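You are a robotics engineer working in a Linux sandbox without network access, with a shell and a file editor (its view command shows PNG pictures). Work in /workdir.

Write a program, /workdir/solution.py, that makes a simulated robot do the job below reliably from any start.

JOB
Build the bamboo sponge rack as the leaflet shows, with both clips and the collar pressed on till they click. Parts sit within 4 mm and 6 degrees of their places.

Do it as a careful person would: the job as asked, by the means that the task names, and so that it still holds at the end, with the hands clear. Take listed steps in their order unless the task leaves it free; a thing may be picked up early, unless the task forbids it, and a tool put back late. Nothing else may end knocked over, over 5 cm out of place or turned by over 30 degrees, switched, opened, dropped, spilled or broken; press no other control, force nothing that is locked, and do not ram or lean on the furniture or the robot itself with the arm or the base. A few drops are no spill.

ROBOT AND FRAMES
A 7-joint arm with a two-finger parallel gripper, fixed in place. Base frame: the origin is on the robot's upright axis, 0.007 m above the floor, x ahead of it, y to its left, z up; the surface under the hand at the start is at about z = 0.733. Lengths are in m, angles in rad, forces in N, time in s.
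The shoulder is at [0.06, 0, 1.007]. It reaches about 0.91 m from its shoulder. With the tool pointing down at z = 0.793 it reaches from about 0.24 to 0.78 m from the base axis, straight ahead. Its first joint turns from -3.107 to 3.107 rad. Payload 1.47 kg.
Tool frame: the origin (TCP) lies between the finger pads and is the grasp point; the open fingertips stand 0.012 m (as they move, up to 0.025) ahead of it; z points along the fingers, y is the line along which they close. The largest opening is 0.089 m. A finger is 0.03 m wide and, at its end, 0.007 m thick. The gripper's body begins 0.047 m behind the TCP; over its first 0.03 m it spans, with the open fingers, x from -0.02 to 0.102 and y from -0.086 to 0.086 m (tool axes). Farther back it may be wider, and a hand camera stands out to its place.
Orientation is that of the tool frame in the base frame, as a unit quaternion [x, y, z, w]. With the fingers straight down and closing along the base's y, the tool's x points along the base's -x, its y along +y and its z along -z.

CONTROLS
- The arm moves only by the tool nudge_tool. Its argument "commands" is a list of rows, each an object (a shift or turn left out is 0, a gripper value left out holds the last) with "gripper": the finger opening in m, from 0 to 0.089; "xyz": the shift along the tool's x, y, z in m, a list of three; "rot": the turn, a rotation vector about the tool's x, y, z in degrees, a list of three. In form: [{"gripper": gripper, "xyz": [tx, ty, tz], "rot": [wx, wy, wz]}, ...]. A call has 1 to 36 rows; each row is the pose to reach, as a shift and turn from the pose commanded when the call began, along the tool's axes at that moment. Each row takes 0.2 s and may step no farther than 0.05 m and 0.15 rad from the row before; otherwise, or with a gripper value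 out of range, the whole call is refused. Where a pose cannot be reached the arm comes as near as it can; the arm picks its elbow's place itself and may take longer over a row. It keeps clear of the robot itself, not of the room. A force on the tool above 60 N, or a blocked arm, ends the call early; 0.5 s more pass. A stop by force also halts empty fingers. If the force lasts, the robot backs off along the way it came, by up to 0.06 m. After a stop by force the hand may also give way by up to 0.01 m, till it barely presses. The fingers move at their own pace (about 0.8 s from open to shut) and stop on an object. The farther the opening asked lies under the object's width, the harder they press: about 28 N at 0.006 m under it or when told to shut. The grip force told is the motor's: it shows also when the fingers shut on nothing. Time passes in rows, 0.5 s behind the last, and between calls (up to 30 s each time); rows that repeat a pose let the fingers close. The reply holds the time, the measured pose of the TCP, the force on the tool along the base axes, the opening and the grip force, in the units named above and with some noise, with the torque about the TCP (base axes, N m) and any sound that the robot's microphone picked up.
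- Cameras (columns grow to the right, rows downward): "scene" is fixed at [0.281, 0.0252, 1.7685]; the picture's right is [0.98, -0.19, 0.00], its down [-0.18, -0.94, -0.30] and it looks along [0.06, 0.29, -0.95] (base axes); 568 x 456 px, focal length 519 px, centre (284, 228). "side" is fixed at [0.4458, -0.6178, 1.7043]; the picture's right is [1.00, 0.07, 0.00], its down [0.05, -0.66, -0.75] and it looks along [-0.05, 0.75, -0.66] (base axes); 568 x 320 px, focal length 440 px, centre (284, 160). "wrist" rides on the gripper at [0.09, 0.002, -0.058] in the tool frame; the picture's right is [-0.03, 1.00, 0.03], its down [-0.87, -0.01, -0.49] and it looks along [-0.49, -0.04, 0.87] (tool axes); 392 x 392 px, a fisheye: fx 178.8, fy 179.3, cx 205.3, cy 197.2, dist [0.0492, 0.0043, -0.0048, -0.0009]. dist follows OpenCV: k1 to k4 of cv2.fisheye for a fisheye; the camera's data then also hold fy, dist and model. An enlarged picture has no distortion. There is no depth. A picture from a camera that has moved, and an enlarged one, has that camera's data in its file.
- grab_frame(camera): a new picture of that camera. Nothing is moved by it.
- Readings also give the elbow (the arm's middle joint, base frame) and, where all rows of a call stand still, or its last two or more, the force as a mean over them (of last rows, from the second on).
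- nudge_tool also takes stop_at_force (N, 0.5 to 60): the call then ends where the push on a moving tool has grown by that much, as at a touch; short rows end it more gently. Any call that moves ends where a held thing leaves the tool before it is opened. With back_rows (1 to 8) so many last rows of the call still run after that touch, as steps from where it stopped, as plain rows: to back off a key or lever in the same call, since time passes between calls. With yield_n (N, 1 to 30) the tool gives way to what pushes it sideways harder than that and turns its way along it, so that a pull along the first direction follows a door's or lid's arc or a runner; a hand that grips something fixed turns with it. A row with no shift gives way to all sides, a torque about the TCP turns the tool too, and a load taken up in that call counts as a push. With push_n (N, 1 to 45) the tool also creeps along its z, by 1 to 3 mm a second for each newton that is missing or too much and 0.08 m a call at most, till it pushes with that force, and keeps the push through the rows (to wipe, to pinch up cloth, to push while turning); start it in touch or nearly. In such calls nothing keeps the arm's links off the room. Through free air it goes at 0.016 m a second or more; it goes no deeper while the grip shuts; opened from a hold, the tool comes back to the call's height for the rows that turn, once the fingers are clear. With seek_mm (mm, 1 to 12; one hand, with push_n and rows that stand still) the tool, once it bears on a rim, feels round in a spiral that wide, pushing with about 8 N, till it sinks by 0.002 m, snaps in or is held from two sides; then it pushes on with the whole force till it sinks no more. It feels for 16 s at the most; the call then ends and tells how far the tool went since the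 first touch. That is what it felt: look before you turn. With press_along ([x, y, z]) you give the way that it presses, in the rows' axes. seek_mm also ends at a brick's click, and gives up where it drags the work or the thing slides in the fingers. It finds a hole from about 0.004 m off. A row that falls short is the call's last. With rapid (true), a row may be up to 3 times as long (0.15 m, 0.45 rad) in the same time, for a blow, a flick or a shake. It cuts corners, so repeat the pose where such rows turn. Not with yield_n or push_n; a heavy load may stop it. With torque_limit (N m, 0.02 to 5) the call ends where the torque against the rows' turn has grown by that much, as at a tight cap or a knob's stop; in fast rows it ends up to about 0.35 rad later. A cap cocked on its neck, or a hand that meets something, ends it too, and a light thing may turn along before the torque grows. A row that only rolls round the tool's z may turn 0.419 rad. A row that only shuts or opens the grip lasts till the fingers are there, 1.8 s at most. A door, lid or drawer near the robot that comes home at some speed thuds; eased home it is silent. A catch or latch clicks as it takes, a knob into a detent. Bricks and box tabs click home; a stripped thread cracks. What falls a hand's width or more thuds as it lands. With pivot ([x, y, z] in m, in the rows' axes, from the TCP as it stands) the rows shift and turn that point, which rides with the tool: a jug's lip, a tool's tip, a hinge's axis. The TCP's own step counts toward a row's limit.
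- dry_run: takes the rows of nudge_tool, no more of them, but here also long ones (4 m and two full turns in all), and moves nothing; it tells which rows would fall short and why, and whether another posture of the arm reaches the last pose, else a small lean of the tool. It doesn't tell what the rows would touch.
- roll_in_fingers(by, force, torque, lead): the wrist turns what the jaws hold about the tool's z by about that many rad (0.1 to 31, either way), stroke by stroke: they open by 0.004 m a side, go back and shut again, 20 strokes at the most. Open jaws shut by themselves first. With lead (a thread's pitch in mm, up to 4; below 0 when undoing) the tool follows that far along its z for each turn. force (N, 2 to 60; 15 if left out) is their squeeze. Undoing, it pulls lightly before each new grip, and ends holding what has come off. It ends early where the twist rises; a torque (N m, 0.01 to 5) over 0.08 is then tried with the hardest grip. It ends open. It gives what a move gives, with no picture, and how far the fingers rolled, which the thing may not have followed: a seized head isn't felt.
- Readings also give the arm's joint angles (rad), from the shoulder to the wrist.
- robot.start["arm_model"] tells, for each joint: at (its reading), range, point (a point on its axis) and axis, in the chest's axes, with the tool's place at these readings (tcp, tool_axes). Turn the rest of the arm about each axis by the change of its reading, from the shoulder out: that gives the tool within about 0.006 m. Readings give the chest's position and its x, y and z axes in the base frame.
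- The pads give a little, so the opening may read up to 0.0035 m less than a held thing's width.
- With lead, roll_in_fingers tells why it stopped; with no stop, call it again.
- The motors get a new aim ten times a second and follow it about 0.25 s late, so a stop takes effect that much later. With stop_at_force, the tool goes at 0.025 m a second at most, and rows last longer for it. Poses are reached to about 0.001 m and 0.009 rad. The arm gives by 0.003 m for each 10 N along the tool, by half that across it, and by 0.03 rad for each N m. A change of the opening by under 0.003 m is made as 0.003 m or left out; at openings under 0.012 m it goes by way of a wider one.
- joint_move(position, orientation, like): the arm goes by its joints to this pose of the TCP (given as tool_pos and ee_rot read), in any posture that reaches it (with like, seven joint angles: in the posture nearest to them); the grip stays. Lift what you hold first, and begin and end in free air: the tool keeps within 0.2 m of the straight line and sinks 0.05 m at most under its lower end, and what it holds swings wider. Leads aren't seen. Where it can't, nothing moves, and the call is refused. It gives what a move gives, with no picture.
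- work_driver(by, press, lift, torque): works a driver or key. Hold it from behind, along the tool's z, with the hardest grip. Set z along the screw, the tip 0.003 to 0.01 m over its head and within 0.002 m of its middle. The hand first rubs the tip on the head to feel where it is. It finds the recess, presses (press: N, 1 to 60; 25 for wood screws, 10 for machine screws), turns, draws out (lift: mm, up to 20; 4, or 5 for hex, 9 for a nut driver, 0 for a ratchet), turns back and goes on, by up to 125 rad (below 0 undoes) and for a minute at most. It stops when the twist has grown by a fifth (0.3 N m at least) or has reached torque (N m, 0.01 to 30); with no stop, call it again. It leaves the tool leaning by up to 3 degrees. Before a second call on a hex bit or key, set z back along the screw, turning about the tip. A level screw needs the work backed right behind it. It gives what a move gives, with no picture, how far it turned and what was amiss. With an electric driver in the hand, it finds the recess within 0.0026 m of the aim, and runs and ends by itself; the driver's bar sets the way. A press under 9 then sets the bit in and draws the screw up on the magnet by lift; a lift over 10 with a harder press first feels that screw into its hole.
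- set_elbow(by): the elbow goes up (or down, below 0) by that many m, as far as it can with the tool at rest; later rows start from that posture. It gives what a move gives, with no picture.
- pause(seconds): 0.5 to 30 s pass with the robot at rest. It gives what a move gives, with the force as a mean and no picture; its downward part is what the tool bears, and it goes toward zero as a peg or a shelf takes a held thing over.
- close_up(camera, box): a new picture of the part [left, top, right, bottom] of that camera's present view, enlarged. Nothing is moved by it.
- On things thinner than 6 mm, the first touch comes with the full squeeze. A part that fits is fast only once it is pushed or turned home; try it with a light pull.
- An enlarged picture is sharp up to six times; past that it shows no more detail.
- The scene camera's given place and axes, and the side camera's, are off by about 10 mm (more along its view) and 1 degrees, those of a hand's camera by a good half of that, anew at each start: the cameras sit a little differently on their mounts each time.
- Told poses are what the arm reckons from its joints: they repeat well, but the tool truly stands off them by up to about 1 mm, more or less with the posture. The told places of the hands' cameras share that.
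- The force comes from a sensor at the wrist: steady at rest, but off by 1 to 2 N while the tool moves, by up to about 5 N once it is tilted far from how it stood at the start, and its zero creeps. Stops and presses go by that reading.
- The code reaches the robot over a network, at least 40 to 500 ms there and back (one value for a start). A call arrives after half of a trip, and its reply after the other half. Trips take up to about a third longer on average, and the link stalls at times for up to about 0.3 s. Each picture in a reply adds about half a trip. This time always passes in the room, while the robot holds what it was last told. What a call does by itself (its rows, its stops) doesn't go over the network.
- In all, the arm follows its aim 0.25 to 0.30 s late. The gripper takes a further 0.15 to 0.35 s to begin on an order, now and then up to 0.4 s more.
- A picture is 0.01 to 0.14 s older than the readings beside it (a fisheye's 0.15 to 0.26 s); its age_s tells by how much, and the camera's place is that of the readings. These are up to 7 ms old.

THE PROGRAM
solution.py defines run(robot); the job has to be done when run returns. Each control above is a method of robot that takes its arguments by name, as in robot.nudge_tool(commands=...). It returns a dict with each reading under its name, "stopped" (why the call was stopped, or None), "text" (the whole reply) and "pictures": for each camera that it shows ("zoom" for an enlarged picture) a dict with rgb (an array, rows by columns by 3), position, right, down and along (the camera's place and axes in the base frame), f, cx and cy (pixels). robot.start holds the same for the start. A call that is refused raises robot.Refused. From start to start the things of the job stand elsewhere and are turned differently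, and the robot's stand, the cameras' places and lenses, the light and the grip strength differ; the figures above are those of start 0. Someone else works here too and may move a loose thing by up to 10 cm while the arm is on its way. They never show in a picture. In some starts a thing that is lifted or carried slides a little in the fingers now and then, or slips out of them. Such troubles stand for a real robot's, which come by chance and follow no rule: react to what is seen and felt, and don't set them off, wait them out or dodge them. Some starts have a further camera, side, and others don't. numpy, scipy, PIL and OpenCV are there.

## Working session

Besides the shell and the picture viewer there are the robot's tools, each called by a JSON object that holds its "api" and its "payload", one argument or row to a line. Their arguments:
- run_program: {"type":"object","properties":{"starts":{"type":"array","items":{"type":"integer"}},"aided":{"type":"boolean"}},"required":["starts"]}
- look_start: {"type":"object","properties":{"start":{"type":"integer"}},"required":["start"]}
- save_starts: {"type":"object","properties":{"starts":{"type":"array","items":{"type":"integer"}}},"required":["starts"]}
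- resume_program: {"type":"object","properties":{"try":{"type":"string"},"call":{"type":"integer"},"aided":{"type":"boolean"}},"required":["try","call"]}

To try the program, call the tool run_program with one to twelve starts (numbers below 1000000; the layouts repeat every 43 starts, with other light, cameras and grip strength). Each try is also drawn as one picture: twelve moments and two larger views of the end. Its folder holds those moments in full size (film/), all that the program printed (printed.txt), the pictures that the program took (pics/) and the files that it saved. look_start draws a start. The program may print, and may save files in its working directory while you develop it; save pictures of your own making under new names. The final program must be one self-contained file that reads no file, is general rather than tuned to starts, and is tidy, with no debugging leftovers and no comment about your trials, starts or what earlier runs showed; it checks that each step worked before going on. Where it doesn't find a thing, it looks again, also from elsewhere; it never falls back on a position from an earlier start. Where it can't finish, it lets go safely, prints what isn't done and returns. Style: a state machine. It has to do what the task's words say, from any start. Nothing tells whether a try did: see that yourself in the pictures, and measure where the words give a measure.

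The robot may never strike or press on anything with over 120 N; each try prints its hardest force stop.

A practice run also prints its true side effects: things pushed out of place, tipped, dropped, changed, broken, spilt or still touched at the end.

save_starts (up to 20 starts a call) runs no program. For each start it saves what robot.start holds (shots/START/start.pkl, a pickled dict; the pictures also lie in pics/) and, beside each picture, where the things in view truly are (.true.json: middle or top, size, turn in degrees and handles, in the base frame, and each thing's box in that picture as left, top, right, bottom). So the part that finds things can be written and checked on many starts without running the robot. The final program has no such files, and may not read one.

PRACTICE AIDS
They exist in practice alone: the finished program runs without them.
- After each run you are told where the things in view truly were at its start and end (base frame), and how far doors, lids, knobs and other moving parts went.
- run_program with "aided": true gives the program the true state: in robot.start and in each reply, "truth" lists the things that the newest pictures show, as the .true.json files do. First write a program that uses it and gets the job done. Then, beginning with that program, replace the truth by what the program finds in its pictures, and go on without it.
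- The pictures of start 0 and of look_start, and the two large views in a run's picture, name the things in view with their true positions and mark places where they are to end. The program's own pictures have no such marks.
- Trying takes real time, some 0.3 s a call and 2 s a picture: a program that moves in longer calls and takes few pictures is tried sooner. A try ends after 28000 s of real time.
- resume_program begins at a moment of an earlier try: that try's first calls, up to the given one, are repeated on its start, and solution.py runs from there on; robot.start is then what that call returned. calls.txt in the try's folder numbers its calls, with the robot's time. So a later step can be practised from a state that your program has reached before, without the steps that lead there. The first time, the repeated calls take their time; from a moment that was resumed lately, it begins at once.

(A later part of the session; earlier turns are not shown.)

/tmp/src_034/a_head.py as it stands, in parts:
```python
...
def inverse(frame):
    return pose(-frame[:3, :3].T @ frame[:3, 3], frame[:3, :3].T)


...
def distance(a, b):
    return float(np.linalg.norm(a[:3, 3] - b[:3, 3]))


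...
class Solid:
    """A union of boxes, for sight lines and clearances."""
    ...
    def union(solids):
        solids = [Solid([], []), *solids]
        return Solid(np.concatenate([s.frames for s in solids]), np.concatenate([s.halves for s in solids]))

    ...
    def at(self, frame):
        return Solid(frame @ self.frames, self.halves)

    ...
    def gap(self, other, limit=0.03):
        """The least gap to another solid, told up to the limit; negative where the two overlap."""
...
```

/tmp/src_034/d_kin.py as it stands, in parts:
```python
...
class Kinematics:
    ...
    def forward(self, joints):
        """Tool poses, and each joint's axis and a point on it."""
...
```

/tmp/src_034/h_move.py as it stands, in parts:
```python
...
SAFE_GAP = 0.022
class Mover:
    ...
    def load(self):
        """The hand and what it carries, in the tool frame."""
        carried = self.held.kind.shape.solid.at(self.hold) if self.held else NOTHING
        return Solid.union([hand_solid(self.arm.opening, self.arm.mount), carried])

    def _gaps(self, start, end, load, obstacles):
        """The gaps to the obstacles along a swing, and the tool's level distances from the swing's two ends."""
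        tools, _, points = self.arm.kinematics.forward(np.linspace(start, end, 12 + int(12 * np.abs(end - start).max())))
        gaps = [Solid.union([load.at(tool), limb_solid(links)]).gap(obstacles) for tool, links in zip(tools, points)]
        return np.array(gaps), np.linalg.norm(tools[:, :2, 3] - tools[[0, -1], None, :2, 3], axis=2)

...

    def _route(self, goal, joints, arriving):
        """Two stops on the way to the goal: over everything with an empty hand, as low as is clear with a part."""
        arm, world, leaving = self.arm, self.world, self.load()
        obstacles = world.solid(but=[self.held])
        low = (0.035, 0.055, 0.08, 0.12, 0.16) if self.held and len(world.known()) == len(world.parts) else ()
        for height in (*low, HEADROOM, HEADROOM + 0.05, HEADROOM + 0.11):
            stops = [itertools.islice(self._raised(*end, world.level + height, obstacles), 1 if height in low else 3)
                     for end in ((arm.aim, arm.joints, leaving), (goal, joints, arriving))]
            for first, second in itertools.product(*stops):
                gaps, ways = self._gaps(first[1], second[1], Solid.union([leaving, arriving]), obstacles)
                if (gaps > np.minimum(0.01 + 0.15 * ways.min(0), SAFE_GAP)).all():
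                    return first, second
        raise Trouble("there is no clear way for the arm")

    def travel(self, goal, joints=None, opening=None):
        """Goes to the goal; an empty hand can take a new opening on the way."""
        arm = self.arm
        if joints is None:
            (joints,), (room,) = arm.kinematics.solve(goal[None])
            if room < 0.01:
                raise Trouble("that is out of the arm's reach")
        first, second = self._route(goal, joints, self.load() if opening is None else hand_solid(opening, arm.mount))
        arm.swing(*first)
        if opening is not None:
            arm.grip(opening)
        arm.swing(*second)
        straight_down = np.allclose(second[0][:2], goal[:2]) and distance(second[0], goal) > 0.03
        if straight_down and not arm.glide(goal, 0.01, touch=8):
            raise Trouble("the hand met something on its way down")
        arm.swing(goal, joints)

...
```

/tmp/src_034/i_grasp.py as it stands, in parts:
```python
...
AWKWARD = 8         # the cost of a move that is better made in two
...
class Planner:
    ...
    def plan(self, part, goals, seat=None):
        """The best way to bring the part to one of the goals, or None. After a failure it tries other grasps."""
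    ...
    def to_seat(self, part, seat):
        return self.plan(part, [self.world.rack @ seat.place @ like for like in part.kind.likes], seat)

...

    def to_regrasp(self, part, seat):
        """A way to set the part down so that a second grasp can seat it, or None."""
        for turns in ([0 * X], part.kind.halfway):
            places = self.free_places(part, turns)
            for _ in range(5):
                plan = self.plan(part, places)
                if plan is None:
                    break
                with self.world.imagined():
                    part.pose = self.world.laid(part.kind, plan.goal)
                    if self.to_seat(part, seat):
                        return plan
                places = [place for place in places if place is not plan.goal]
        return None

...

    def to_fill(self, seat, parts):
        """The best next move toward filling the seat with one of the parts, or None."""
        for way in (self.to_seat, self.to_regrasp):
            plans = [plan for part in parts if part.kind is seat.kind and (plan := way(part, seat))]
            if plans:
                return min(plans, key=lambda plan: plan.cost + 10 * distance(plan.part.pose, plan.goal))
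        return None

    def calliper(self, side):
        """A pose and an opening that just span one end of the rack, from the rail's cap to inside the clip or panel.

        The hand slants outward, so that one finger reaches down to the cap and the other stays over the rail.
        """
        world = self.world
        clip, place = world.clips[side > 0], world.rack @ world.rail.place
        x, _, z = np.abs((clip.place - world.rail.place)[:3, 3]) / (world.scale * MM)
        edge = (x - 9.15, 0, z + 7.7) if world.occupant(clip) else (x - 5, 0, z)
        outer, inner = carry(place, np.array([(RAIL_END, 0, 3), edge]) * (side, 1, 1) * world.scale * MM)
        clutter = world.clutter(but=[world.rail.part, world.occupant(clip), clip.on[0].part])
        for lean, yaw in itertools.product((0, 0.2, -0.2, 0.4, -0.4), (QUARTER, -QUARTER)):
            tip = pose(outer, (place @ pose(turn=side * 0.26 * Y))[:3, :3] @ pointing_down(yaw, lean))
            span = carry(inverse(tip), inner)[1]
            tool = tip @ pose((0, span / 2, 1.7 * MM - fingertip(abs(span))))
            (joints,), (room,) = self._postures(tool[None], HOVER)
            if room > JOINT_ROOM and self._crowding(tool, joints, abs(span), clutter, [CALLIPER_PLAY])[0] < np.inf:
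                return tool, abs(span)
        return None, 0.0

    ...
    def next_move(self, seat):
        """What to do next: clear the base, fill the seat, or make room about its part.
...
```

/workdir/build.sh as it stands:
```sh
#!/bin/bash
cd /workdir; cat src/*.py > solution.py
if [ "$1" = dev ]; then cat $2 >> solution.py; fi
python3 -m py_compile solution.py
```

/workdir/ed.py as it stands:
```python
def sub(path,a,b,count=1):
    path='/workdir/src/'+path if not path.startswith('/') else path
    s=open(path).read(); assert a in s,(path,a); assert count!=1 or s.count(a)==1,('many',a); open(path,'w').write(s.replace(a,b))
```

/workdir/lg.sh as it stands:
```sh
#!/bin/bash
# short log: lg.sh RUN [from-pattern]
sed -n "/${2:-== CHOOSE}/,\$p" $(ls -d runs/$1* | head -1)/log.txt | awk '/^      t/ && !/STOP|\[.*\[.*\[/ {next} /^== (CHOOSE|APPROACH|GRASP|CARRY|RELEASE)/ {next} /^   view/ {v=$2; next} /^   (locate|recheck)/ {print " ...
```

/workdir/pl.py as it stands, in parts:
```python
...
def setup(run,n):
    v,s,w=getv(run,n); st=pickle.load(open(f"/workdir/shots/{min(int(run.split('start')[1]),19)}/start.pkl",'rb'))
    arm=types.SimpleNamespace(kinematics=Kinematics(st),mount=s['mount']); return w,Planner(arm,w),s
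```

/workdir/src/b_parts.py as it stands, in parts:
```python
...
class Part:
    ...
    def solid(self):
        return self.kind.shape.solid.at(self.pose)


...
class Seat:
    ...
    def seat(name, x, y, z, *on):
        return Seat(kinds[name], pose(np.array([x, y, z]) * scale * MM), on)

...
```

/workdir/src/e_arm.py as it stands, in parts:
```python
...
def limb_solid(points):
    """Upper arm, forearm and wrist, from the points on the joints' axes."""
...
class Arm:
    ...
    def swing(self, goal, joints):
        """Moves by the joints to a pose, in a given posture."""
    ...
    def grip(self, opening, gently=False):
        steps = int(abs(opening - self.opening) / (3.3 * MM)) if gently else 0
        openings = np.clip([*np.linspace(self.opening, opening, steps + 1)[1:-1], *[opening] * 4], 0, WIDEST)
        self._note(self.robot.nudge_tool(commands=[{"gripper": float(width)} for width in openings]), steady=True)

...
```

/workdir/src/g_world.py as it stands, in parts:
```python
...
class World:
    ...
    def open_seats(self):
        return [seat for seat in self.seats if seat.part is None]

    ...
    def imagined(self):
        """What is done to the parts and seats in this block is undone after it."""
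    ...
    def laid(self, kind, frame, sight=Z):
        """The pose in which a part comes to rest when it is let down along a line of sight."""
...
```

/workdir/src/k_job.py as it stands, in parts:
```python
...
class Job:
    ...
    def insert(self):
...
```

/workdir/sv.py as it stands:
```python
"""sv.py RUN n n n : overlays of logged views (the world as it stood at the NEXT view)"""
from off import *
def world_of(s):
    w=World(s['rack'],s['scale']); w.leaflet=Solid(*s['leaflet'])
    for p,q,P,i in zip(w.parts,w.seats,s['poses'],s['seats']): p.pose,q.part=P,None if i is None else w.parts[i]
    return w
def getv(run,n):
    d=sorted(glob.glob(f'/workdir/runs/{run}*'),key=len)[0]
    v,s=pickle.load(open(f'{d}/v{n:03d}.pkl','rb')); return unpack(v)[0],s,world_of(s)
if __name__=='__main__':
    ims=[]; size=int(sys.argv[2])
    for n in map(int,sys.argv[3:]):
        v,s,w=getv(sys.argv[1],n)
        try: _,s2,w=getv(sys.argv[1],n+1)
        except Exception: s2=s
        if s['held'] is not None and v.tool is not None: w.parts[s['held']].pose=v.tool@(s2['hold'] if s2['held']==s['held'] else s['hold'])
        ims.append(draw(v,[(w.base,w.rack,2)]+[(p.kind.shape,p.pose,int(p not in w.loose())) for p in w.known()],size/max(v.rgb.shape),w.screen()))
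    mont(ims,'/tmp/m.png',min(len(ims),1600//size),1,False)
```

```bash
cd /workdir && cat > /tmp/e3.py <<'E'
from ed import sub
sub('h_move.py','''    def _route(self, goal, joints, arriving):''','''    def _tipping(self, goal):
        """Tells whether a long part is tipped on its way to the goal; its end then sweeps far and less surely."""
        return bool(self.held) and self.held.kind.shape.radius > 0.07 and self.arm.aim[2, :3] @ goal[2, :3] < 0.96

    def _route(self, goal, joints, arriving):''')
sub('h_move.py','''                if (gaps > np.minimum(0.01 + 0.15 * ways.min(0), SAFE_GAP)).all():''','''                if (gaps > np.minimum(0.01 + 0.15 * ways.min(0), SAFE_GAP) + 0.04 * self._tipping(goal)).all():''')
sub('h_move.py','''        arm.swing(*first)
        if opening is not None:
            arm.grip(opening)
''','''        pieces = int(np.abs(second[1] - first[1]).max() / 0.5) if self._tipping(goal) else 0
        arm.swing(*first)
        if opening is not None:
            arm.grip(opening)
        for posture in np.linspace(first[1], second[1], pieces + 2)[1:-1]:
            arm.swing(arm.kinematics.forward(posture[None])[0][0], posture)
''')
E
PYTHONPATH=. python3 /tmp/e3.py; cat tp.py; ./lg.sh 034_start59 | cut -c1-200 | grep "PLAN\|TROUBLE\|Could" | head -20; cat runs/035_start59/printed.txt | head -20
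```

```text
"""offline planner test on true layouts"""
import os; os.environ['OMP_NUM_THREADS']=os.environ['OPENBLAS_NUM_THREADS']='1'
from off import *
class FakeRobot:
    def __init__(s,st): s.start=st
    def grab_frame(s,camera): return s.start
def true_world(n):
    for m in (n,n+43):
        s,T=tab.truth(m)
        if len(T)>=14: break
    b=tab.base_of(T); p=[t for t in T if t['name']=='end panel'][0]; sc=p['size'][2]/.140
    W=World(pose([*b['centre'][:2],b['foot_top_z'][0]],np.radians(b['yaw'])*Z),sc)
    W.leaflet=leaflet_shape().done(1).solid.at(W.rack@pose((0,.215,-.003)))
    for t in T:
        if t['name'] in W.kinds:
            k=W.kinds[t['name']]; P=pose(t['centre'],np.radians(t['yaw'])*Z)
            if t['tilt'] and t['tilt']>60 and k.name!='cloth rail': P=P@pose(turn=QUARTER*X)
            if W.lost(k): W.lost(k)[0].pose=W.laid(k,P)
    if n==16:
        from sv import getv
        W=getv('019_start16',17)[2]
        for p in W.parts:
            if p.kind.name=='rail clip': p.pose=pose(p.pose[:3,3],np.arctan2(-p.pose[0,1],p.pose[1,1])*Z)
    return s,W
def one(n):
    s,W=true_world(n); arm=Arm(FakeRobot(s)); P=Planner(arm,W); o=f'{n}:'; t=time.time(); M=Mover(arm,W)
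    def route(x):
        try:
            T=x.part.pose@x.grasp; H=P.hover(T,x.part); (j,),_=arm.kinematics.solve(H[None])
            M._route(H,j,hand_solid(x.opening,arm.mount))
            T=shifted(T,0.03*Z); (j,),_=arm.kinematics.solve(T[None]); arm.aim=T; arm.reading={'joint angles':j,'grip_width':x.width}
            M.held,M.hold=x.part,x.hold
            H=shifted(x.goal,(x.part.kind.entry+.025)*Z)@inverse(x.hold); (j,),_=arm.kinematics.solve(H[None]); M._route(H,j,M.load()); r=''
        except Trouble: r=' NOROUTE'+('held' if M.held else '')
        M.held=None; x.part.pose=x.goal; H=P.hover(x.goal@inverse(x.hold),x.part); (j,),_=arm.kinematics.solve(H[None]); arm.aim=H; arm.reading={'joint angles':j,'grip_width':x.width+.006}
        return r
    def say(x):
        a,b=[np.degrees(lean_of(T@inverse(x.hold))) for T in (x.part.pose,x.goal)]; k=x.part.kind
        o=f" {'' if x.seat else 'ASIDE '}{k.name[-4:]} {x.cost:.1f}"+(f" L{a:.0f}/{b:.0f}" if max(a,b)>3 else '')+(f" p{(x.opening-x.width)*1e3:.0f}" if x.opening-x.width<.015 else '')+(f" w{x.width*1e3:.0f}" if abs(x.width-k.pinches[0].width)>.002 else '')+','
        r=route(x); return o+r if x.cost>4 or r or not x.seat else ''
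    for p in P.hemmed_in():
        x=P.to_aside(p); o+=' EARLY'+(say(x) if x else ' none')
    for seat in W.seats:
        if not [p for p in W.loose() if p.kind is seat.kind]: o+=f' [{seat.kind.name} unseen]'; continue
        for _ in range(4):
            x=P.next_move(seat)
            if not x: o+=f' FAIL({seat.kind.name})'; break
            o+=say(x)
            if x.seat: seat.part=x.part; break
    return o+f' {time.time()-t:.0f}s'
if __name__=='__main__':
    from multiprocessing import Pool
    with Pool(2) as p:
        for o in p.imap(one,list(map(int,sys.argv[1:])) or range(20)): print(o,flush=True)
 PLAN slat seat None cost 0.0 from [26.1 170.6 -7.3] to [34. 188.9 -7.3] w 0 open 0 lean [14.3 14.3] tcp [-0.5 29.7 -6.]
 PLAN slat seat None cost 6.8 from [33.4 190.7 -7.2] to [-171. 114. 4.2] w 21 open 37 lean [0.1 0.2] tcp [19.1 24.2 0.8]
 PLAN end panel seat 0 cost 0.6 from [185.2 57.3 66.5] to [-121.3 0. 79.8] w 10 open 26 lean [0.1 0.] tcp [0. 56. 60.3]
 PLAN end panel seat 1 cost 1.3 from [232.8 56.5 66.9] to [40.2 0. 79.8] w 10 open 26 lean [0. 0.1] tcp [0. 56. 60.3]
 TROUBLE
 PLAN slat seat None cost 2.3 from [-172.6 114.1 3.8] to [256.6 -57. 4.2] w 21 open 37 lean [0.1 0.1] tcp [19.1 22.2 -0.]
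 PLAN end panel seat None cost 15.1 from [126.8 -41.5 15.5] to [-256.6 114. 66.5] w 36 open 52 lean [45. 54.8] tcp [-27.8 56. 34.4]
 PLAN end panel seat None cost 10.5 from [127.2 -44.6 25.3] to [-256.6 114. 66.5] w 36 open 52 lean [60. 41.] tcp [-23.2 56. 6.3]
 PLAN end panel seat 1 cost 5.0 from [-256.7 114.5 67.2] to [40.2 0. 79.8] w 36 open 52 lean [30. 29.9] tcp [-6.1 56. 10.6]
 PLAN slat seat None cost 6.2 from [256.6 -57.2 4.5] to [256.6 -57. 97.8] w 21 open 37 lean [45. 44.7] tcp [99. 14.8 -0.]
 PLAN slat seat 5 cost 3.5 from [256.3 -56.7 98.3] to [-40.6 -62.7 56.1] w 9 open 25 lean [60. 30.] tcp [9.4 -0. 22.]
 PLAN slat seat None cost 6.7 from [-405.1 49. -6.7] to [256.6 -114. 97.8] w 21 open 37 lean [45. 45.] tcp [-13.4 -25.3 -0.]
 PLAN slat seat 4 cost 13.3 from [256.7 -113.8 98.4] to [-40.6 -36.1 56.1] w 9 open 25 lean [45. 44.8] tcp [-110.1 -0. 19.1]
 TROUBLE
 TROUBLE
 PLAN slat seat None cost 5.6 from [279.1 -136.5 10.5] to [256.6 -57. 97.8] w 9 open 19 lean [45.2 38.9] tcp [34.8 -0. -16.6]
 PLAN slat seat None cost 6.2 from [274.1 -136.9 10.5] to [256.6 -57. 97.8] w 9 open 25 lean [45.2 38.8] tcp [34.8 0. -16.5]
 PLAN slat seat 4 cost 14.1 from [256.7 -57. 98.] to [-40.6 -36.1 56.1] w 9 open 25 lean [45. 44.7] tcp [110.1 0. 19.1]
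 TROUBLE
 PLAN slat seat None cost 4.2 from [256.2 -57. 98.1] to [313.6 -19. 10.5] w 9 open 25 lean [60. 29.8] tcp [9.3 -0. 22.]
2.4 [ 0.7   0.59  0.04  0.86 -0.7   2.04 -1.  ]
4.8 [ 0.4   0.13  0.04  1.66  0.74  1.4  -2.15]
7.2 [ 0.71  0.58  0.02  0.87 -0.7   2.03 -1.  ]
9.7 [ 0.4   0.13  0.04  1.66  0.74  1.41 -2.15]
12.1 [ 0.71  0.59  0.01  0.86 -0.69  2.04 -1.01]
14.5 [ 0.41  0.13  0.04  1.66  0.74  1.4  -2.15]
16.9 [ 0.7   0.59  0.03  0.86 -0.69  2.04 -1.  ]
time_s: 16.9
tool_pos: [0.5563, 0.2216, 1.1377]
ee_rot: [0.678, 0.643, -0.204, 0.291]
ft_force: [0.4, 0.0, 0.1]
ft_torque: [-0.03, 0.05, -0.07]
grip_width: 0.0887
finger_force: 0.0
joint angles: [0.703, 0.592, 0.03, 0.855, -0.691, 2.04, -1.0]
elbow: [0.217, 0.135, 1.2209]
chest position: [0.0, 0.0001, 1.0071]
chest axes: [[1.0, 0.0, 0.0], [0.0, 1.0, 0.0], [0.0, 0.0, 1.0]]
```

```bash
cd /workdir && sed -n 238,270p src/i_grasp.py; ls runs/034_start59/state_* | sed 's/.*state_0*//; s/.pkl//' | tr '\n' ' '; cat pl.py; grep -B14 -m1 TROUBLE runs/034_start59/log.txt | cut -c1-150; grep Could runs/034_start59/printed.txt
```

```text
    def hemmed_in(self):
        """The parts that the growing rack would leave little room to take when their turn comes."""
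        world, parts = self.world, []
        with world.imagined():
            for seat in world.open_seats():
                spare = [part for part in world.loose() if part.kind is seat.kind]
                if spare:
                    part = max(spare, key=lambda part: part.solid.gap(world.site, 0.12))
                    if part.solid.gap(world.site, 0.12) < 0.12 and seat is not world.seats[0]:
                        plan = self.to_fill(seat, [part])
                        if plan is None or plan.cost > AWKWARD:
                            parts.append(part)
                    world.fill(seat, part)
        return parts

    def next_move(self, seat):
        """What to do next: clear the base, fill the seat, or make room about its part.

        Of like parts, one that has fallen over goes in first, at the outermost seat: the hand has room to lean there.
        """
        world = self.world
        on_site = [part for part in world.loose() if part.solid.gap(world.site) < 0]
        wanted = on_site or [part for part in world.loose() if part.kind is seat.kind]
        fallen = [part for part in wanted if part.pose[2, 2] < 0.5]
        outermost = [other for other in world.open_seats() if other.kind is seat.kind][-1]
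        crowd = [other for other in world.loose()
                 if any(other is not part and other.solid.gap(part.solid, 0.04) < 0.04 for part in wanted)]
        return self.to_fill(outermost, fallen) or self.to_fill(seat, wanted) or self.to_free(on_site + crowd + wanted)


32.5_SURVEY 46.4_CHOOSE 103.5_CHOOSE 103.5_SURVEY 121.5_CHOOSE 160.7_CHOOSE 185.9_INSERT 202.1_CHOOSE 232.3_SURVEY 249.4_CHOOSE 323.1_CHOOSE 335.9_CHOOSE 393.6_CHOOSE 426.8_INSERT 442.6_CHOOSE 492.4_CHOOSE 526.9_INSERT 543.0_CHOOSE 592.0_CHOOSE 651.3_SURVEY 669.4_CHOOSE 689.7_CHOOSE 734.6_CHOOSE 766.3_INSERT 791.9_CHOOSE 791.9_SURVEY 808.6_CHOOSE 863.0_CHOOSE 893.0_INSERT 913.4_CHOOSE 913.4_SURVEY 934.4_CHOOSE 965.3_INSERT 985.5_CHOOSE 985.5_SURVEY 1004.6_CHOOSE 1042.3_INSERT 1071.3_CHOOSE 1071.3_SURVEY 1090.2_CHOOSE 1121.0_INSERT """setup(run, view n) -> world, planner"""
from sv import *
import types,time
def setup(run,n):
    v,s,w=getv(run,n); st=pickle.load(open(f"/workdir/shots/{min(int(run.split('start')[1]),19)}/start.pkl",'rb'))
    arm=types.SimpleNamespace(kinematics=Kinematics(st),mount=s['mount']); return w,Planner(arm,w),s
   view 40 wrist (392, 392)
   recheck brush holder sure 0.64 n 257 moved [-0.3 -0.7 -0.4][0.4 0.1 0. ]
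   recheck scourer holder sure 0.58 n 246 moved [-0.3 -0.8 -0.6][-0.   0.1  0. ]
   view 41 wrist (784, 316)
   recheck end panel sure 0.77 n 251 moved [-0.2 -0.2  0.2][0.3 0.1 0. ]
== GRASP real 409 sim 210.9
      t 213.8 at [232.8  -0.3 171.9] F [-0.2 -0.2  0.4] w 25.7  
      t 218.0 at [232.7  -0.1 127. ] F [-0.5 -0.6  0.2] w 25.7  
      t 220.0 at [232.7   0.1 127. ] F [-0.3 -0.4  0.3] w 9.6  
      t 222.4 at [232.5   0.1 156.8] F [-0.4 -0.3 -0.8] w 9.6  
== CARRY real 416 sim 222.4
      t 223.6 at [232.5   0.1 206.6] F [-0.1 -0.4 -0.2] w 9.6  
      t 226.6 at [ 77.7  48.1 199.5] F [-0.8  0.3 -0.1] w 0.0 STOP the held thing left the tool ['stopped: the held thing left the tool; the commanded
      t 227.9 at [ 80.   47.9 199.3] F [-0.3 -0.1  0.3] w 0.0  
   TROUBLE
Could not bring it over its goal: the arm was held up.
Could not bring it over its goal: the arm was held up.
Could not stand it on a free spot: the slat is not to be made out in the fingers.
Could not line it up with its seat and let it in: the seat of the slat is not to be made out.
Could not line it up with its seat and let it in: the seat of the slat is not to be made out.
Could not line it up with its seat and let it in: the seat of the slat is not to be made out.
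Could not line it up with its seat and let it in: the seat of the slat is not to be made out.
Could not line it up with its seat and let it in: the seat of the slat is not to be made out.
```

```bash
cd /workdir && cat > /tmp/e4.py <<'E'
from ed import sub
sub('i_grasp.py','''    def to_regrasp(self, part, seat):
        """A way to set the part down so that a second grasp can seat it, or None."""''','''    def to_regrasp(self, part, seat, most):
        """A way to set the part down so that a second grasp can seat it, for less than `most` in all; or None."""''')
sub('i_grasp.py','''                if plan is None:
                    break
                with self.world.imagined():
                    part.pose = self.world.laid(part.kind, plan.goal)
                    if self.to_seat(part, seat):
                        return plan
''','''                if plan is None or plan.cost > most:
                    break
                with self.world.imagined():
                    part.pose = self.world.laid(part.kind, plan.goal)
                    second = self.to_seat(part, seat)
                if second and plan.cost + second.cost < most:
                    return plan
''')
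s=open('src/i_grasp.py').read()
a=s.index('    def to_fill('); b=s.index('    def calliper(')
s=s[:a]+'''    def to_fill(self, seat, parts):
        """The best next move toward filling the seat with one of the parts, or None."""
        def best(way, *limit):
            plans = [plan for part in parts if part.kind is seat.kind and (plan := way(part, seat, *limit))]
            return min(plans, key=lambda plan: plan.cost + 10 * distance(plan.part.pose, plan.goal), default=None)

        direct = best(self.to_seat)
        if direct and direct.cost < AWKWARD:
            return direct
        return best(self.to_regrasp, direct.cost - 2 if direct else np.inf) or direct

'''+s[b:]
open('src/i_grasp.py','w').write(s)
E
PYTHONPATH=. python3 /tmp/e4.py; n=$(awk '/^== CHOOSE.*sim 592.0/{print v; exit} /^   view/{v=$2}' runs/034_start59/log.txt); cat > /tmp/t6.py <<E
import sys; sys.path.insert(0,'/workdir')
from pl import *
w,P,s=setup('034_start59',$n+1); t=time.time()
x=P.next_move(w.open_seats()[0]); print(x.part.kind.name,x.seat and w.seats.index(x.seat),x.cost,x.goal[2,2],inverse(x.hold)[:3,3],time.time()-t)
E
python3 /tmp/t6.py; timeout 560 python3 tp.py 16 13 8 2 10 19
```

```text
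slat None 3.4090972447120924 1.0 [-0.01 -0.    0.02] 2.106041669845581
16: EARLY ASIDE slat 8.3 L15/15 p6 w21, ASIDE slat 6.9 L45/45 w21, NOROUTEheld slat 3.5 L60/30, NOROUTEheld ASIDE slat 6.8 L45/45 w21, NOROUTEheld slat 4.4 L60/30, NOROUTEheld 19s
13: 9s
8: 9s
2: EARLY ASIDE clip 1.6 p10 w18, 12s
10: EARLY ASIDE clip 0.9 w18, 10s
19: slat 4.6, 13s
```

```bash
cd /workdir && grep -n "def gap" -A 3 src/a_head.py && cat > /tmp/e5.py <<'E'
from ed import sub
sub('h_move.py','''        tools, _, points = self.arm.kinematics.forward(np.linspace(start, end, 12 + int(12 * np.abs(end - start).max())))
        gaps = [Solid.union([load.at(tool), limb_solid(links)]).gap(obstacles) for tool, links in zip(tools, points)]
''','''        postures = np.linspace(start, end, 12 + int(12 * np.abs(end - start).max()))
        tools, _, points = self.arm.kinematics.forward(postures)
        gaps = [Solid.union([load.at(tool), limb_solid(links)]).gap(obstacles) for tool, links in zip(tools, points)]
''')
sub('h_move.py',''' + 0.04 * self._tipping(goal)).all():''',''').all():''')
sub('h_move.py','''        obstacles = world.solid(but=[self.held])
''','''        obstacles, swung = world.solid(but=[self.held]), Solid.union([leaving, arriving])
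        if self._tipping(goal):
            carried = self.held.kind.shape.solid.at(self.hold)
            swung = Solid.union([swung, Solid(carried.frames, carried.halves + 0.03)])
''')
sub('h_move.py','''self._gaps(first[1], second[1], Solid.union([leaving, arriving]), obstacles)''','''self._gaps(first[1], second[1], swung, obstacles)''')
E
PYTHONPATH=. python3 /tmp/e5.py; timeout 560 python3 tp.py 16 0 1 3 4 5 6 7 9 11 12 14 15 17 18
```

```text
132:    def gap(self, other, limit=0.03):
133-        """The least gap to another solid, told up to the limit; negative where the two overlap."""
134-        spans = [solid.frames[:, :3, :3] * solid.halves[:, None] for solid in (self, other)]
135-        apart = self.frames[:, None, :3, 3] - other.frames[:, :3, 3]
16: EARLY ASIDE slat 8.3 L15/15 p6 w21, ASIDE slat 6.9 L45/45 w21, ASIDE slat 6.8 L45/45 w21, slat 4.4 L60/30, 16s
0: slat 4.1, 11s
1: 10s
3: 10s
4: 9s
5: 10s
6: 10s
7: 9s
9: 10s
11: 10s
12: 9s
14: 11s
15: 9s
17: 10s
18: EARLY ASIDE slat 2.3 p6, 17s
```

```bash
cd /workdir && cat DROPS MAXTROUBLE; ls STOP 2>/dev/null; ./build.sh dev dev_log.py && tail -3 solution.py
```

```text
{}
8
    except Exception as e: log('nohook', e)
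    _ai(self, robot)
Arm.__init__ = ai
```

{"api": "run_program", "payload": {
  "starts": [59,13,19,9,50,102,55,57,58,61,45,46]
}}

```text
start 59: the program ran to its end; ended at 1269 s after 999 calls; force stops 0; side effects: none; picture: runs/036_start59/film.png
truly, at the start (base frame, m): end panel middle [0.589, 0.332, 0.816], turned 133.0 degrees; end panel middle [0.622, 0.298, 0.816], turned 133.0 degrees; slat middle [0.217, 0.462, 0.76], turned -46.0 degrees; slat middle [0.563, 0.526, 0.743], turned 130.0 degrees; slat middle [0.18, 0.756, 0.743], turned 52.0 degrees; slat middle [0.219, 0.657, 0.76], turned -137.0 degrees; cloth rail middle [0.192, 0.686, 0.758], turned -137.0 degrees; brush holder middle [0.722, 0.253, 0.795], turned 131.0 degrees; scourer holder middle [0.677, 0.189, 0.77], turned -69.0 degrees; rail clip middle [0.375, 0.301, 0.757], turned -167.0 degrees; rail clip middle [0.494, 0.233, 0.757], turned -18.0 degrees; brush collar middle [0.562, 0.137, 0.758], turned -40.0 degrees; rack base middle [0.421, 0.428, 0.765], turned -47.0 degrees; rack parts board middle [0.428, 0.435, 0.752], turned -47.0 degrees
truly, at the end (base frame, m): end panel middle [0.338, 0.518, 0.829], turned -47.0 degrees; end panel middle [0.449, 0.4, 0.829], turned -47.0 degrees; slat middle [0.406, 0.471, 0.806], turned -47.0 degrees; slat middle [0.348, 0.416, 0.806], turned 133.0 degrees; slat middle [0.367, 0.434, 0.806], turned 133.0 degrees; slat middle [0.387, 0.453, 0.806], turned 133.0 degrees; cloth rail middle [0.434, 0.497, 0.881], turned 133.0 degrees; brush holder middle [0.525, 0.379, 0.808], turned -172.0 degrees; scourer holder middle [0.464, 0.324, 0.783], turned -2.0 degrees; rail clip middle [0.489, 0.438, 0.897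], turned 133.0 degrees; rail clip middle [0.379, 0.556, 0.897], turned -47.0 degrees; brush collar middle [0.525, 0.379, 0.854], turned 86.0 degrees
Could not bring it over its goal: the arm was held up.
Could not go over the part and look at it: the scourer holder is no longer there.
Could not bring it over its goal: the arm was held up.
real 1830 troubles 3 open 0

start 13: the program ran to its end; ended at 973 s after 712 calls; force stops 0; side effects: none; picture: runs/036_start13/film.png
truly, at the start (base frame, m): end panel middle [0.588, 0.353, 0.814], turned 141.0 degrees; end panel middle [0.633, 0.329, 0.814], turned 142.0 degrees; slat middle [0.285, 0.595, 0.759], turned -134.0 degrees; slat middle [0.256, 0.622, 0.759], turned -134.0 degrees; slat middle [0.228, 0.649, 0.759], turned -134.0 degrees; slat middle [0.113, 0.732, 0.748], turned 36.0 degrees; cloth rail middle [0.17, 0.704, 0.757], turned -134.0 degrees; brush holder middle [0.727, 0.281, 0.793], turned -14.0 degrees; scourer holder middle [0.622, 0.248, 0.769], turned 41.0 degrees; rail clip middle [0.372, 0.34, 0.756], turned -143.0 degrees; rail clip middle [0.3, 0.399, 0.756], turned -17.0 degrees; brush collar middle [0.576, 0.151, 0.757], turned 55.0 degrees; rack base middle [0.41, 0.463, 0.764], turned -44.0 degrees; rack parts board middle [0.417, 0.469, 0.751], turned -44.0 degrees
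truly, at the end (base frame, m): end panel middle [0.323, 0.545, 0.827], turned -44.0 degrees; end panel middle [0.439, 0.436, 0.827], turned -44.0 degrees; slat middle [0.375, 0.484, 0.804], turned 136.0 degrees; slat middle [0.393, 0.503, 0.804], turned 136.0 degrees; slat middle [0.357, 0.465, 0.804], turned 136.0 degrees; slat middle [0.339, 0.446, 0.804], turned -44.0 degrees; cloth rail middle [0.419, 0.531, 0.879], turned 136.0 degrees; brush holder middle [0.514, 0.42, 0.806], turned 24.0 degrees; scourer holder middle [0.459, 0.362, 0.782], turned 74.0 degrees; rail clip middle [0.477, 0.475, 0.894], turned -44.0 degrees; rail clip middle [0.361, 0.585, 0.894], turned -44.0 degrees; brush collar middle [0.514, 0.42, 0.852], turned 58.0 degrees
Could not take the part and lift it: the fingers met something at the rail clip.
real 1447 troubles 1 open 0

start 19: the program ran to its end; ended at 753 s after 514 calls; force stops 0; side effects: none; picture: runs/036_start19/film.png
truly, at the start (base frame, m): end panel middle [0.616, 0.291, 0.824], turned 132.0 degrees; end panel middle [0.66, 0.236, 0.824], turned 134.0 degrees; slat middle [0.326, 0.544, 0.767], turned -138.0 degrees; slat middle [0.298, 0.575, 0.767], turned -138.0 degrees; slat middle [0.33, 0.637, 0.767], turned -135.0 degrees; slat middle [0.15, 0.694, 0.755], turned 25.0 degrees; cloth rail middle [0.216, 0.668, 0.764], turned -138.0 degrees; brush holder middle [0.748, 0.24, 0.802], turned -54.0 degrees; scourer holder middle [0.665, 0.15, 0.776], turned 130.0 degrees; rail clip middle [0.589, 0.407, 0.764], turned 33.0 degrees; rail clip middle [0.518, 0.191, 0.764], turned -49.0 degrees; brush collar middle [0.594, 0.122, 0.765], turned 35.0 degrees
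truly, at the end (base frame, m): end panel middle [0.362, 0.489, 0.838], turned -48.0 degrees; end panel middle [0.473, 0.364, 0.838], turned -48.0 degrees; slat middle [0.431, 0.439, 0.814], turned 132.0 degrees; slat middle [0.37, 0.384, 0.814], turned 132.0 degrees; slat middle [0.39, 0.402, 0.814], turned 132.0 degrees; slat middle [0.41, 0.421, 0.814], turned -48.0 degrees; cloth rail middle [0.461, 0.465, 0.892], turned 132.0 degrees; brush holder middle [0.551, 0.341, 0.816], turned -2.0 degrees; scourer holder middle [0.488, 0.284, 0.79], turned 137.0 degrees; rail clip middle [0.516, 0.403, 0.908], turned -48.0 degrees; rail clip middle [0.406, 0.527, 0.908], turned -48.0 degrees; brush collar middle [0.551, 0.341, 0.864], turned 57.0 degrees
real 1284 troubles 0 open 0

start 9: the program ran to its end; ended at 553 s after 382 calls; force stops 0; side effects: the hand isn't clear of rack end1; picture: runs/036_start9/film.png
truly, at the start (base frame, m): end panel middle [0.524, 0.306, 0.806], turned 142.0 degrees; end panel middle [0.56, 0.277, 0.806], turned 142.0 degrees; slat middle [0.212, 0.494, 0.752], turned -128.0 degrees; slat middle [0.181, 0.518, 0.752], turned -128.0 degrees; slat middle [0.151, 0.542, 0.752], turned -128.0 degrees; slat middle [0.12, 0.566, 0.752], turned -128.0 degrees; cloth rail middle [0.089, 0.591, 0.75], turned -128.0 degrees; brush holder middle [0.674, 0.258, 0.785], turned 41.0 degrees; scourer holder middle [0.598, 0.121, 0.761], turned -102.0 degrees; rail clip middle [0.479, 0.439, 0.749], turned -159.0 degrees; rail clip middle [0.47, 0.169, 0.749], turned 142.0 degrees; brush collar middle [0.528, 0.163, 0.75], turned 174.0 degrees
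truly, at the end (base frame, m): end panel middle [0.524, 0.306, 0.806], turned 142.0 degrees; end panel middle [0.562, 0.279, 0.806], turned 142.0 degrees; slat middle [0.212, 0.494, 0.752], turned -128.0 degrees; slat middle [0.181, 0.518, 0.752], turned -128.0 degrees; slat middle [0.151, 0.542, 0.752], turned -128.0 degrees; slat middle [0.12, 0.566, 0.752], turned -128.0 degrees; cloth rail middle [0.089, 0.591, 0.75], turned -128.0 degrees; brush holder middle [0.674, 0.258, 0.785], turned 41.0 degrees; scourer holder middle [0.598, 0.121, 0.761], turned -102.0 degrees; rail clip middle [0.479, 0.439, 0.749], turned -159.0 degrees; rail clip middle [0.47, 0.169, 0.749], turned 142.0 degrees; brush collar middle [0.528, 0.163, 0.75], turned 174.0 degrees; rack base middle [0.348, 0.374, 0.756], turned -38.0 degrees; rack parts board middle [0.354, 0.382, 0.743], turned -38.0 degrees; rack leaflet middle [0.58, 0.578, 0.863], turned -42.0 degrees
Could not go over the part and look at it: the rail clip is no longer there.
Could not go over the part and look at it: the hand met something on its way down.
Could not plan the next move: no end panel is to be had.
real 1953 troubles 9 open 12

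start 50: the program ran to its end; ended at 1050 s after 783 calls; force stops 0; side effects: none; picture: runs/036_start50/film.png
truly, at the start (base frame, m): end panel middle [0.594, 0.264, 0.809], turned 136.0 degrees; end panel middle [0.628, 0.231, 0.809], turned 136.0 degrees; slat middle [0.295, 0.488, 0.753], turned -134.0 degrees; slat middle [0.267, 0.515, 0.753], turned -134.0 degrees; slat middle [0.238, 0.543, 0.753], turned -134.0 degrees; slat middle [0.21, 0.571, 0.753], turned -134.0 degrees; cloth rail middle [0.142, 0.632, 0.745], turned 25.0 degrees; brush holder middle [0.761, 0.175, 0.787], turned 162.0 degrees; scourer holder middle [0.652, 0.164, 0.762], turned 116.0 degrees; rail clip middle [0.483, 0.143, 0.75], turned 81.0 degrees; rail clip middle [0.572, 0.137, 0.75], turned 153.0 degrees; brush collar middle [0.56, 0.061, 0.751], turned -75.0 degrees; rack base middle [0.422, 0.352, 0.757], turned -44.0 degrees; rack parts board middle [0.428, 0.359, 0.744], turned -44.0 degrees
truly, at the end (base frame, m): end panel middle [0.335, 0.437, 0.822], turned -44.0 degrees; end panel middle [0.451, 0.325, 0.822], turned -44.0 degrees; slat middle [0.405, 0.394, 0.798], turned 136.0 degrees; slat middle [0.387, 0.375, 0.798], turned 136.0 degrees; slat middle [0.368, 0.356, 0.798], turned 136.0 degrees; slat middle [0.35, 0.337, 0.798], turned 136.0 degrees; cloth rail middle [0.432, 0.421, 0.874], turned -44.0 degrees; brush holder middle [0.527, 0.308, 0.801], turned -139.0 degrees; scourer holder middle [0.469, 0.249, 0.775], turned 100.0 degrees; rail clip middle [0.374, 0.478, 0.889], turned 136.0 degrees; rail clip middle [0.49, 0.365, 0.889], turned 136.0 degrees; brush collar middle [0.527, 0.308, 0.847], turned -44.0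 degrees
real 1645 troubles 0 open 0

start 102: the program ran to its end; ended at 1651 s after 993 calls; force stops 0; side effects: none; picture: runs/036_start102/film.png
truly, at the start (base frame, m): end panel middle [0.589, 0.332, 0.816], turned 133.0 degrees; end panel middle [0.622, 0.298, 0.816], turned 133.0 degrees; slat middle [0.217, 0.462, 0.76], turned -46.0 degrees; slat middle [0.566, 0.528, 0.743], turned 134.0 degrees; slat middle [0.182, 0.757, 0.743], turned 57.0 degrees; slat middle [0.219, 0.657, 0.76], turned -137.0 degrees; cloth rail middle [0.192, 0.686, 0.758], turned -137.0 degrees; brush holder middle [0.722, 0.253, 0.795], turned 131.0 degrees; scourer holder middle [0.677, 0.189, 0.77], turned -69.0 degrees; rail clip middle [0.375, 0.301, 0.757], turned -167.0 degrees; rail clip middle [0.494, 0.233, 0.757], turned -18.0 degrees; brush collar middle [0.562, 0.137, 0.758], turned -40.0 degrees; rack base middle [0.421, 0.428, 0.765], turned -47.0 degrees; rack parts board middle [0.428, 0.435, 0.752], turned -47.0 degrees
truly, at the end (base frame, m): end panel middle [0.338, 0.517, 0.829], turned -47.0 degrees; end panel middle [0.449, 0.4, 0.829], turned -47.0 degrees; slat middle [0.406, 0.47, 0.806], turned -47.0 degrees; slat middle [0.348, 0.416, 0.806], turned 134.0 degrees; slat middle [0.367, 0.434, 0.806], turned 133.0 degrees; slat middle [0.387, 0.452, 0.806], turned 133.0 degrees; cloth rail middle [0.435, 0.497, 0.881], turned 133.0 degrees; brush holder middle [0.524, 0.379, 0.808], turned 109.0 degrees; scourer holder middle [0.464, 0.324, 0.783], turned -30.0 degrees; rail clip middle [0.49, 0.438, 0.897], turned 133.0 degrees; rail clip middle [0.379, 0.555, 0.897], turned -47.0 degrees; brush collar middle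 [0.524, 0.379, 0.854], turned -29.0 degrees
Could not go over the part and look at it: that is out of the arm's reach.
Could not see that the part sits in its seat: the slat is not in its seat.
real 2104 troubles 2 open 0

start 55: the program ran to its end; ended at 1068 s after 678 calls; force stops 0; side effects: none; picture: runs/036_start55/film.png
truly, at the start (base frame, m): end panel middle [0.665, -0.121, 0.811], turned 90.0 degrees; end panel middle [0.665, -0.169, 0.811], turned 90.0 degrees; slat middle [0.616, 0.257, 0.753], turned 180.0 degrees; slat middle [0.616, 0.298, 0.753], turned 180.0 degrees; slat middle [0.616, 0.339, 0.753], turned 180.0 degrees; slat middle [0.616, 0.379, 0.753], turned 180.0 degrees; cloth rail middle [0.651, 0.493, 0.746], turned 132.0 degrees; brush holder middle [0.744, -0.032, 0.789], turned 56.0 degrees; scourer holder middle [0.663, -0.241, 0.763], turned -44.0 degrees; rail clip middle [0.473, -0.057, 0.751], turned 3.0 degrees; rail clip middle [0.513, -0.227, 0.751], turned -104.0 degrees; brush collar middle [0.536, -0.297, 0.752], turned 88.0 degrees; rack base middle [0.607, 0.068, 0.758], turned -90.0 degrees; rack parts board middle [0.616, 0.068, 0.745], turned -90.0 degrees
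truly, at the end (base frame, m): end panel middle [0.607, 0.193, 0.824], turned -90.0 degrees; end panel middle [0.607, 0.028, 0.824], turned -90.0 degrees; slat middle [0.625, 0.11, 0.8], turned 90.0 degrees; slat middle [0.598, 0.11, 0.8], turned 90.0 degrees; slat middle [0.571, 0.111, 0.8], turned 90.0 degrees; slat middle [0.544, 0.111, 0.8], turned 90.0 degrees; cloth rail middle [0.665, 0.11, 0.877], turned 90.0 degrees; brush holder middle [0.649, -0.04, 0.802], turned 42.0 degrees; scourer holder middle [0.565, -0.041, 0.777], turned -58.0 degrees; rail clip middle [0.665, 0.193, 0.893], turned 90.0 degrees; rail clip middle [0.665, 0.028, 0.893], turned -90.0 degrees; brush collar middle [0.649, -0.04, 0.85], turned 117.0 degrees
Could not go over the part and look at it: the cloth rail is no longer there.
real 1387 troubles 1 open 0

start 57: the program ran to its end; ended at 966 s after 615 calls; force stops 0; side effects: none; picture: runs/036_start57/film.png
truly, at the start (base frame, m): end panel middle [0.578, 0.206, 0.822], turned 130.0 degrees; end panel middle [0.609, 0.169, 0.822], turned 130.0 degrees; slat middle [0.303, 0.461, 0.766], turned -140.0 degrees; slat middle [0.278, 0.492, 0.766], turned -140.0 degrees; slat middle [0.252, 0.523, 0.766], turned -140.0 degrees; slat middle [0.142, 0.601, 0.755], turned 46.0 degrees; cloth rail middle [0.2, 0.585, 0.764], turned -140.0 degrees; brush holder middle [0.639, 0.048, 0.801], turned 121.0 degrees; scourer holder middle [0.372, 0.125, 0.77], turned -1.0 degrees; rail clip middle [0.461, 0.111, 0.763], turned 14.0 degrees; rail clip middle [0.619, 0.106, 0.763], turned 167.0 degrees; brush collar middle [0.48, 0.048, 0.764], turned -42.0 degrees; rack base middle [0.415, 0.312,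 0.771], turned -50.0 degrees; rack parts board middle [0.422, 0.318, 0.757], turned -50.0 degrees; rack leaflet middle [0.709, 0.505, 0.877], turned -63.0 degrees
truly, at the end (base frame, m): end panel middle [0.338, 0.407, 0.836], turned -50.0 degrees; end panel middle [0.441, 0.281, 0.836], turned -50.0 degrees; slat middle [0.403, 0.355, 0.812], turned 129.0 degrees; slat middle [0.382, 0.338, 0.812], turned 129.0 degrees; slat middle [0.361, 0.321, 0.812], turned 129.0 degrees; slat middle [0.341, 0.304, 0.812], turned -51.0 degrees; cloth rail middle [0.433, 0.38, 0.888], turned 130.0 degrees; brush holder middle [0.516, 0.257, 0.814], turned 142.0 degrees; scourer holder middle [0.453, 0.203, 0.789], turned 59.0 degrees; rail clip middle [0.381, 0.443, 0.904], turned 129.0 degrees; rail clip middle [0.485, 0.317, 0.904], turned 130.0 degrees; brush collar middle [0.516, 0.257, 0.861], turned -32.0 degrees
real 1376 troubles 0 open 0

start 58: the program ran to its end; ended at 54 s after 41 calls; force stops 0; side effects: none; picture: runs/036_start58/film.png
truly, at the start (base frame, m): end panel middle [0.556, -0.14, 0.821], turned 95.0 degrees; end panel middle [0.553, -0.205, 0.821], turned 98.0 degrees; slat middle [0.35, 0.09, 0.766], turned -101.0 degrees; slat middle [0.472, 0.257, 0.766], turned -175.0 degrees; slat middle [0.469, 0.296, 0.766], turned -175.0 degrees; slat middle [0.465, 0.335, 0.766], turned -175.0 degrees; cloth rail middle [0.508, 0.444, 0.753], turned 170.0 degrees; brush holder middle [0.613, -0.297, 0.8], turned 45.0 degrees; scourer holder middle [0.419, -0.195, 0.775], turned -96.0 degrees; rail clip middle [0.618, -0.003, 0.763], turned 28.0 degrees; rail clip middle [0.38, -0.212, 0.763], turned 9.0 degrees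; brush collar middle [0.413, -0.283, 0.764], turned -82.0 degrees; rack base middle [0.484, 0.036, 0.77], turned -85.0 degrees; rack parts board middle [0.493, 0.037, 0.757], turned -85.0 degrees
truly, at the end (base frame, m): end panel middle [0.556, -0.14, 0.821], turned 95.0 degrees; end panel middle [0.553, -0.205, 0.821], turned 98.0 degrees; slat middle [0.35, 0.09, 0.766], turned -101.0 degrees; slat middle [0.472, 0.257, 0.766], turned -175.0 degrees; slat middle [0.469, 0.296, 0.766], turned -175.0 degrees; slat middle [0.465, 0.335, 0.766], turned -175.0 degrees; cloth rail middle [0.508, 0.444, 0.753], turned 170.0 degrees; brush holder middle [0.613, -0.297, 0.8], turned 45.0 degrees; scourer holder middle [0.419, -0.195, 0.775], turned -96.0 degrees; rail clip middle [0.618, -0.003, 0.763], turned 28.0 degrees; rail clip middle [0.38, -0.212, 0.763], turned 9.0 degrees; brush collar middle [0.413, -0.283, 0.764], turned -82.0 degrees; rack base middle [0.484, 0.036, 0.77], turned -85.0 degrees
Could not find the base and calibrate the cameras on it: the rack's base is not to be seen.
Could not find the base and calibrate the cameras on it: the rack's base is not to be seen.
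Could not find the base and calibrate the cameras on it: the rack's base is not to be seen.
Could not find the base and calibrate the cameras on it: the rack's base is not to be seen.
Could not find the base and calibrate the cameras on it: the rack's base is not to be seen.
Could not find the base and calibrate the cameras on it: the rack's base is not to be seen.
Could not find the base and calibrate the cameras on it: the rack's base is not to be seen.
Could not find the base and calibrate the cameras on it: the rack's base is not to be seen.
real 79 troubles 8 open 12

start 61: the program ran to its end; ended at 982 s after 699 calls; force stops 0; side effects: none; picture: runs/036_start61/film.png
truly, at the start (base frame, m): end panel middle [0.679, 0.357, 0.822], turned 151.0 degrees; end panel middle [0.722, 0.333, 0.822], turned 151.0 degrees; slat middle [0.339, 0.496, 0.764], turned -117.0 degrees; slat middle [0.284, 0.521, 0.764], turned -119.0 degrees; slat middle [0.248, 0.541, 0.764], turned -119.0 degrees; slat middle [0.211, 0.561, 0.764], turned -119.0 degrees; cloth rail middle [0.227, 0.692, 0.759], turned 157.0 degrees; brush holder middle [0.83, 0.341, 0.8], turned -11.0 degrees; scourer holder middle [0.749, 0.275, 0.774], turned -106.0 degrees; rail clip middle [0.389, 0.312, 0.761], turned 109.0 degrees; rail clip middle [0.613, 0.099, 0.749], turned 62.0 degrees; brush collar middle [0.727, 0.182, 0.762], turned -30.0 degrees; rack base middle [0.482, 0.398, 0.769], turned -29.0 degrees; rack parts board middle [0.487, 0.407, 0.755], turned -29.0 degrees
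truly, at the end (base frame, m): end panel middle [0.373, 0.46, 0.836], turned -29.0 degrees; end panel middle [0.519, 0.379, 0.836], turned -29.0 degrees; slat middle [0.415, 0.363, 0.811], turned 151.0 degrees; slat middle [0.455, 0.435, 0.811], turned 151.0 degrees; slat middle [0.442, 0.411, 0.811], turned 151.0 degrees; slat middle [0.429, 0.387, 0.811], turned 151.0 degrees; cloth rail middle [0.474, 0.471, 0.89], turned 151.0 degrees; brush holder middle [0.6, 0.382, 0.813], turned 14.0 degrees; scourer holder middle [0.559, 0.307, 0.787], turned -131.0 degrees; rail clip middle [0.547, 0.429, 0.906], turned 151.0 degrees; rail clip middle [0.401, 0.511, 0.905], turned 151.0 degrees; brush collar middle [0.6, 0.382, 0.861], turned -14.0 degrees
real 1516 troubles 0 open 0

start 45: the program ran to its end; ended at 1253 s after 757 calls; force stops 0; side effects: none; picture: runs/036_start45/film.png
truly, at the start (base frame, m): end panel middle [0.616, 0.335, 0.813], turned 131.0 degrees; end panel middle [0.647, 0.3, 0.813], turned 131.0 degrees; slat middle [0.342, 0.579, 0.758], turned -139.0 degrees; slat middle [0.316, 0.609, 0.758], turned -139.0 degrees; slat middle [0.291, 0.639, 0.758], turned -139.0 degrees; slat middle [0.224, 0.756, 0.747], turned 47.0 degrees; cloth rail middle [0.281, 0.735, 0.755], turned 41.0 degrees; brush holder middle [0.715, 0.266, 0.792], turned 180.0 degrees; scourer holder middle [0.676, 0.16, 0.768], turned 45.0 degrees; rail clip middle [0.604, 0.445, 0.756], turned -97.0 degrees; rail clip middle [0.452, 0.262, 0.756], turned 167.0 degrees; brush collar middle [0.487, 0.186, 0.753], turned -18.0 degrees; rack base middle [0.454, 0.436, 0.763], turned -49.0 degrees; rack parts board middle [0.461, 0.442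, 0.75], turned -49.0 degrees
truly, at the end (base frame, m): end panel middle [0.375, 0.53, 0.826], turned -49.0 degrees; end panel middle [0.479, 0.41, 0.826], turned -49.0 degrees; slat middle [0.42, 0.464, 0.803], turned 131.0 degrees; slat middle [0.439, 0.481, 0.803], turned 131.0 degrees; slat middle [0.4, 0.447, 0.803], turned 131.0 degrees; slat middle [0.38, 0.43, 0.803], turned -49.0 degrees; cloth rail middle [0.467, 0.508, 0.878], turned -49.0 degrees; brush holder middle [0.714, 0.269, 0.792], turned -180.0 degrees; scourer holder middle [0.674, 0.164, 0.768], turned 45.0 degrees; rail clip middle [0.416, 0.566, 0.893], turned -49.0 degrees; rail clip middle [0.521, 0.446, 0.894], turned 131.0 degrees; brush collar middle [0.486, 0.186, 0.752], turned -17.0 degrees; rack base middle [0.453, 0.439, 0.763], turned -49.0 degrees; rack parts board middle [0.46, 0.445, 0.75], turned -49.0 degrees; rack leaflet middle [0.669, 0.705, 0.87], turned -44.0 degrees
Could not take the part and lift it: the fingers missed the cloth rail.
Could not bring it over its goal: the arm was held up.
Could not go over the part and look at it: that is out of the arm's reach.
Could not pinch the rail back to the middle: that is out of the arm's reach.
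Could not pinch the rail's far end, to get its cap from under the clip: that is out of the arm's reach.
Could not pinch the rail's far end, to get its cap from under the clip: that is out of the arm's reach.
Could not pinch the rail's far end, to get its cap from under the clip: that is out of the arm's reach.
Could not pinch the rail's far end, to get its cap from under the clip: that is out of the arm's reach.
real 1585 troubles 8 open 4

start 46: the program ran to its end; ended at 1210 s after 695 calls; force stops 0; side effects: none; picture: runs/036_start46/film.png
truly, at the start (base frame, m): end panel middle [0.61, 0.307, 0.816], turned 137.0 degrees; end panel middle [0.644, 0.275, 0.816], turned 137.0 degrees; slat middle [0.312, 0.522, 0.761], turned -133.0 degrees; slat middle [0.284, 0.548, 0.761], turned -133.0 degrees; slat middle [0.255, 0.575, 0.761], turned -133.0 degrees; slat middle [0.226, 0.602, 0.761], turned -133.0 degrees; cloth rail middle [0.119, 0.641, 0.753], turned -78.0 degrees; brush holder middle [0.583, 0.132, 0.795], turned 166.0 degrees; scourer holder middle [0.725, 0.249, 0.77], turned -132.0 degrees; rail clip middle [0.271, 0.4, 0.758], turned 39.0 degrees; rail clip middle [0.614, 0.054, 0.758], turned 163.0 degrees; brush collar middle [0.438, 0.215, 0.759], turned 145.0 degrees
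truly, at the end (base frame, m): end panel middle [0.353, 0.474, 0.829], turned -43.0 degrees; end panel middle [0.469, 0.365, 0.829], turned -43.0 degrees; slat middle [0.405, 0.413, 0.806], turned 137.0 degrees; slat middle [0.423, 0.432, 0.806], turned 137.0 degrees; slat middle [0.387, 0.394, 0.806], turned 137.0 degrees; slat middle [0.369, 0.375, 0.806], turned 137.0 degrees; cloth rail middle [0.449, 0.459, 0.88], turned -43.0 degrees; brush holder middle [0.544, 0.35, 0.808], turned 168.0 degrees; scourer holder middle [0.489, 0.292, 0.783], turned -62.0 degrees; rail clip middle [0.391, 0.514, 0.895], turned -43.0 degrees; rail clip middle [0.507, 0.405, 0.895], turned 137.0 degrees; brush collar middle [0.544, 0.35, 0.853], turned -166.0 degrees
real 1498 troubles 0 open 0
```

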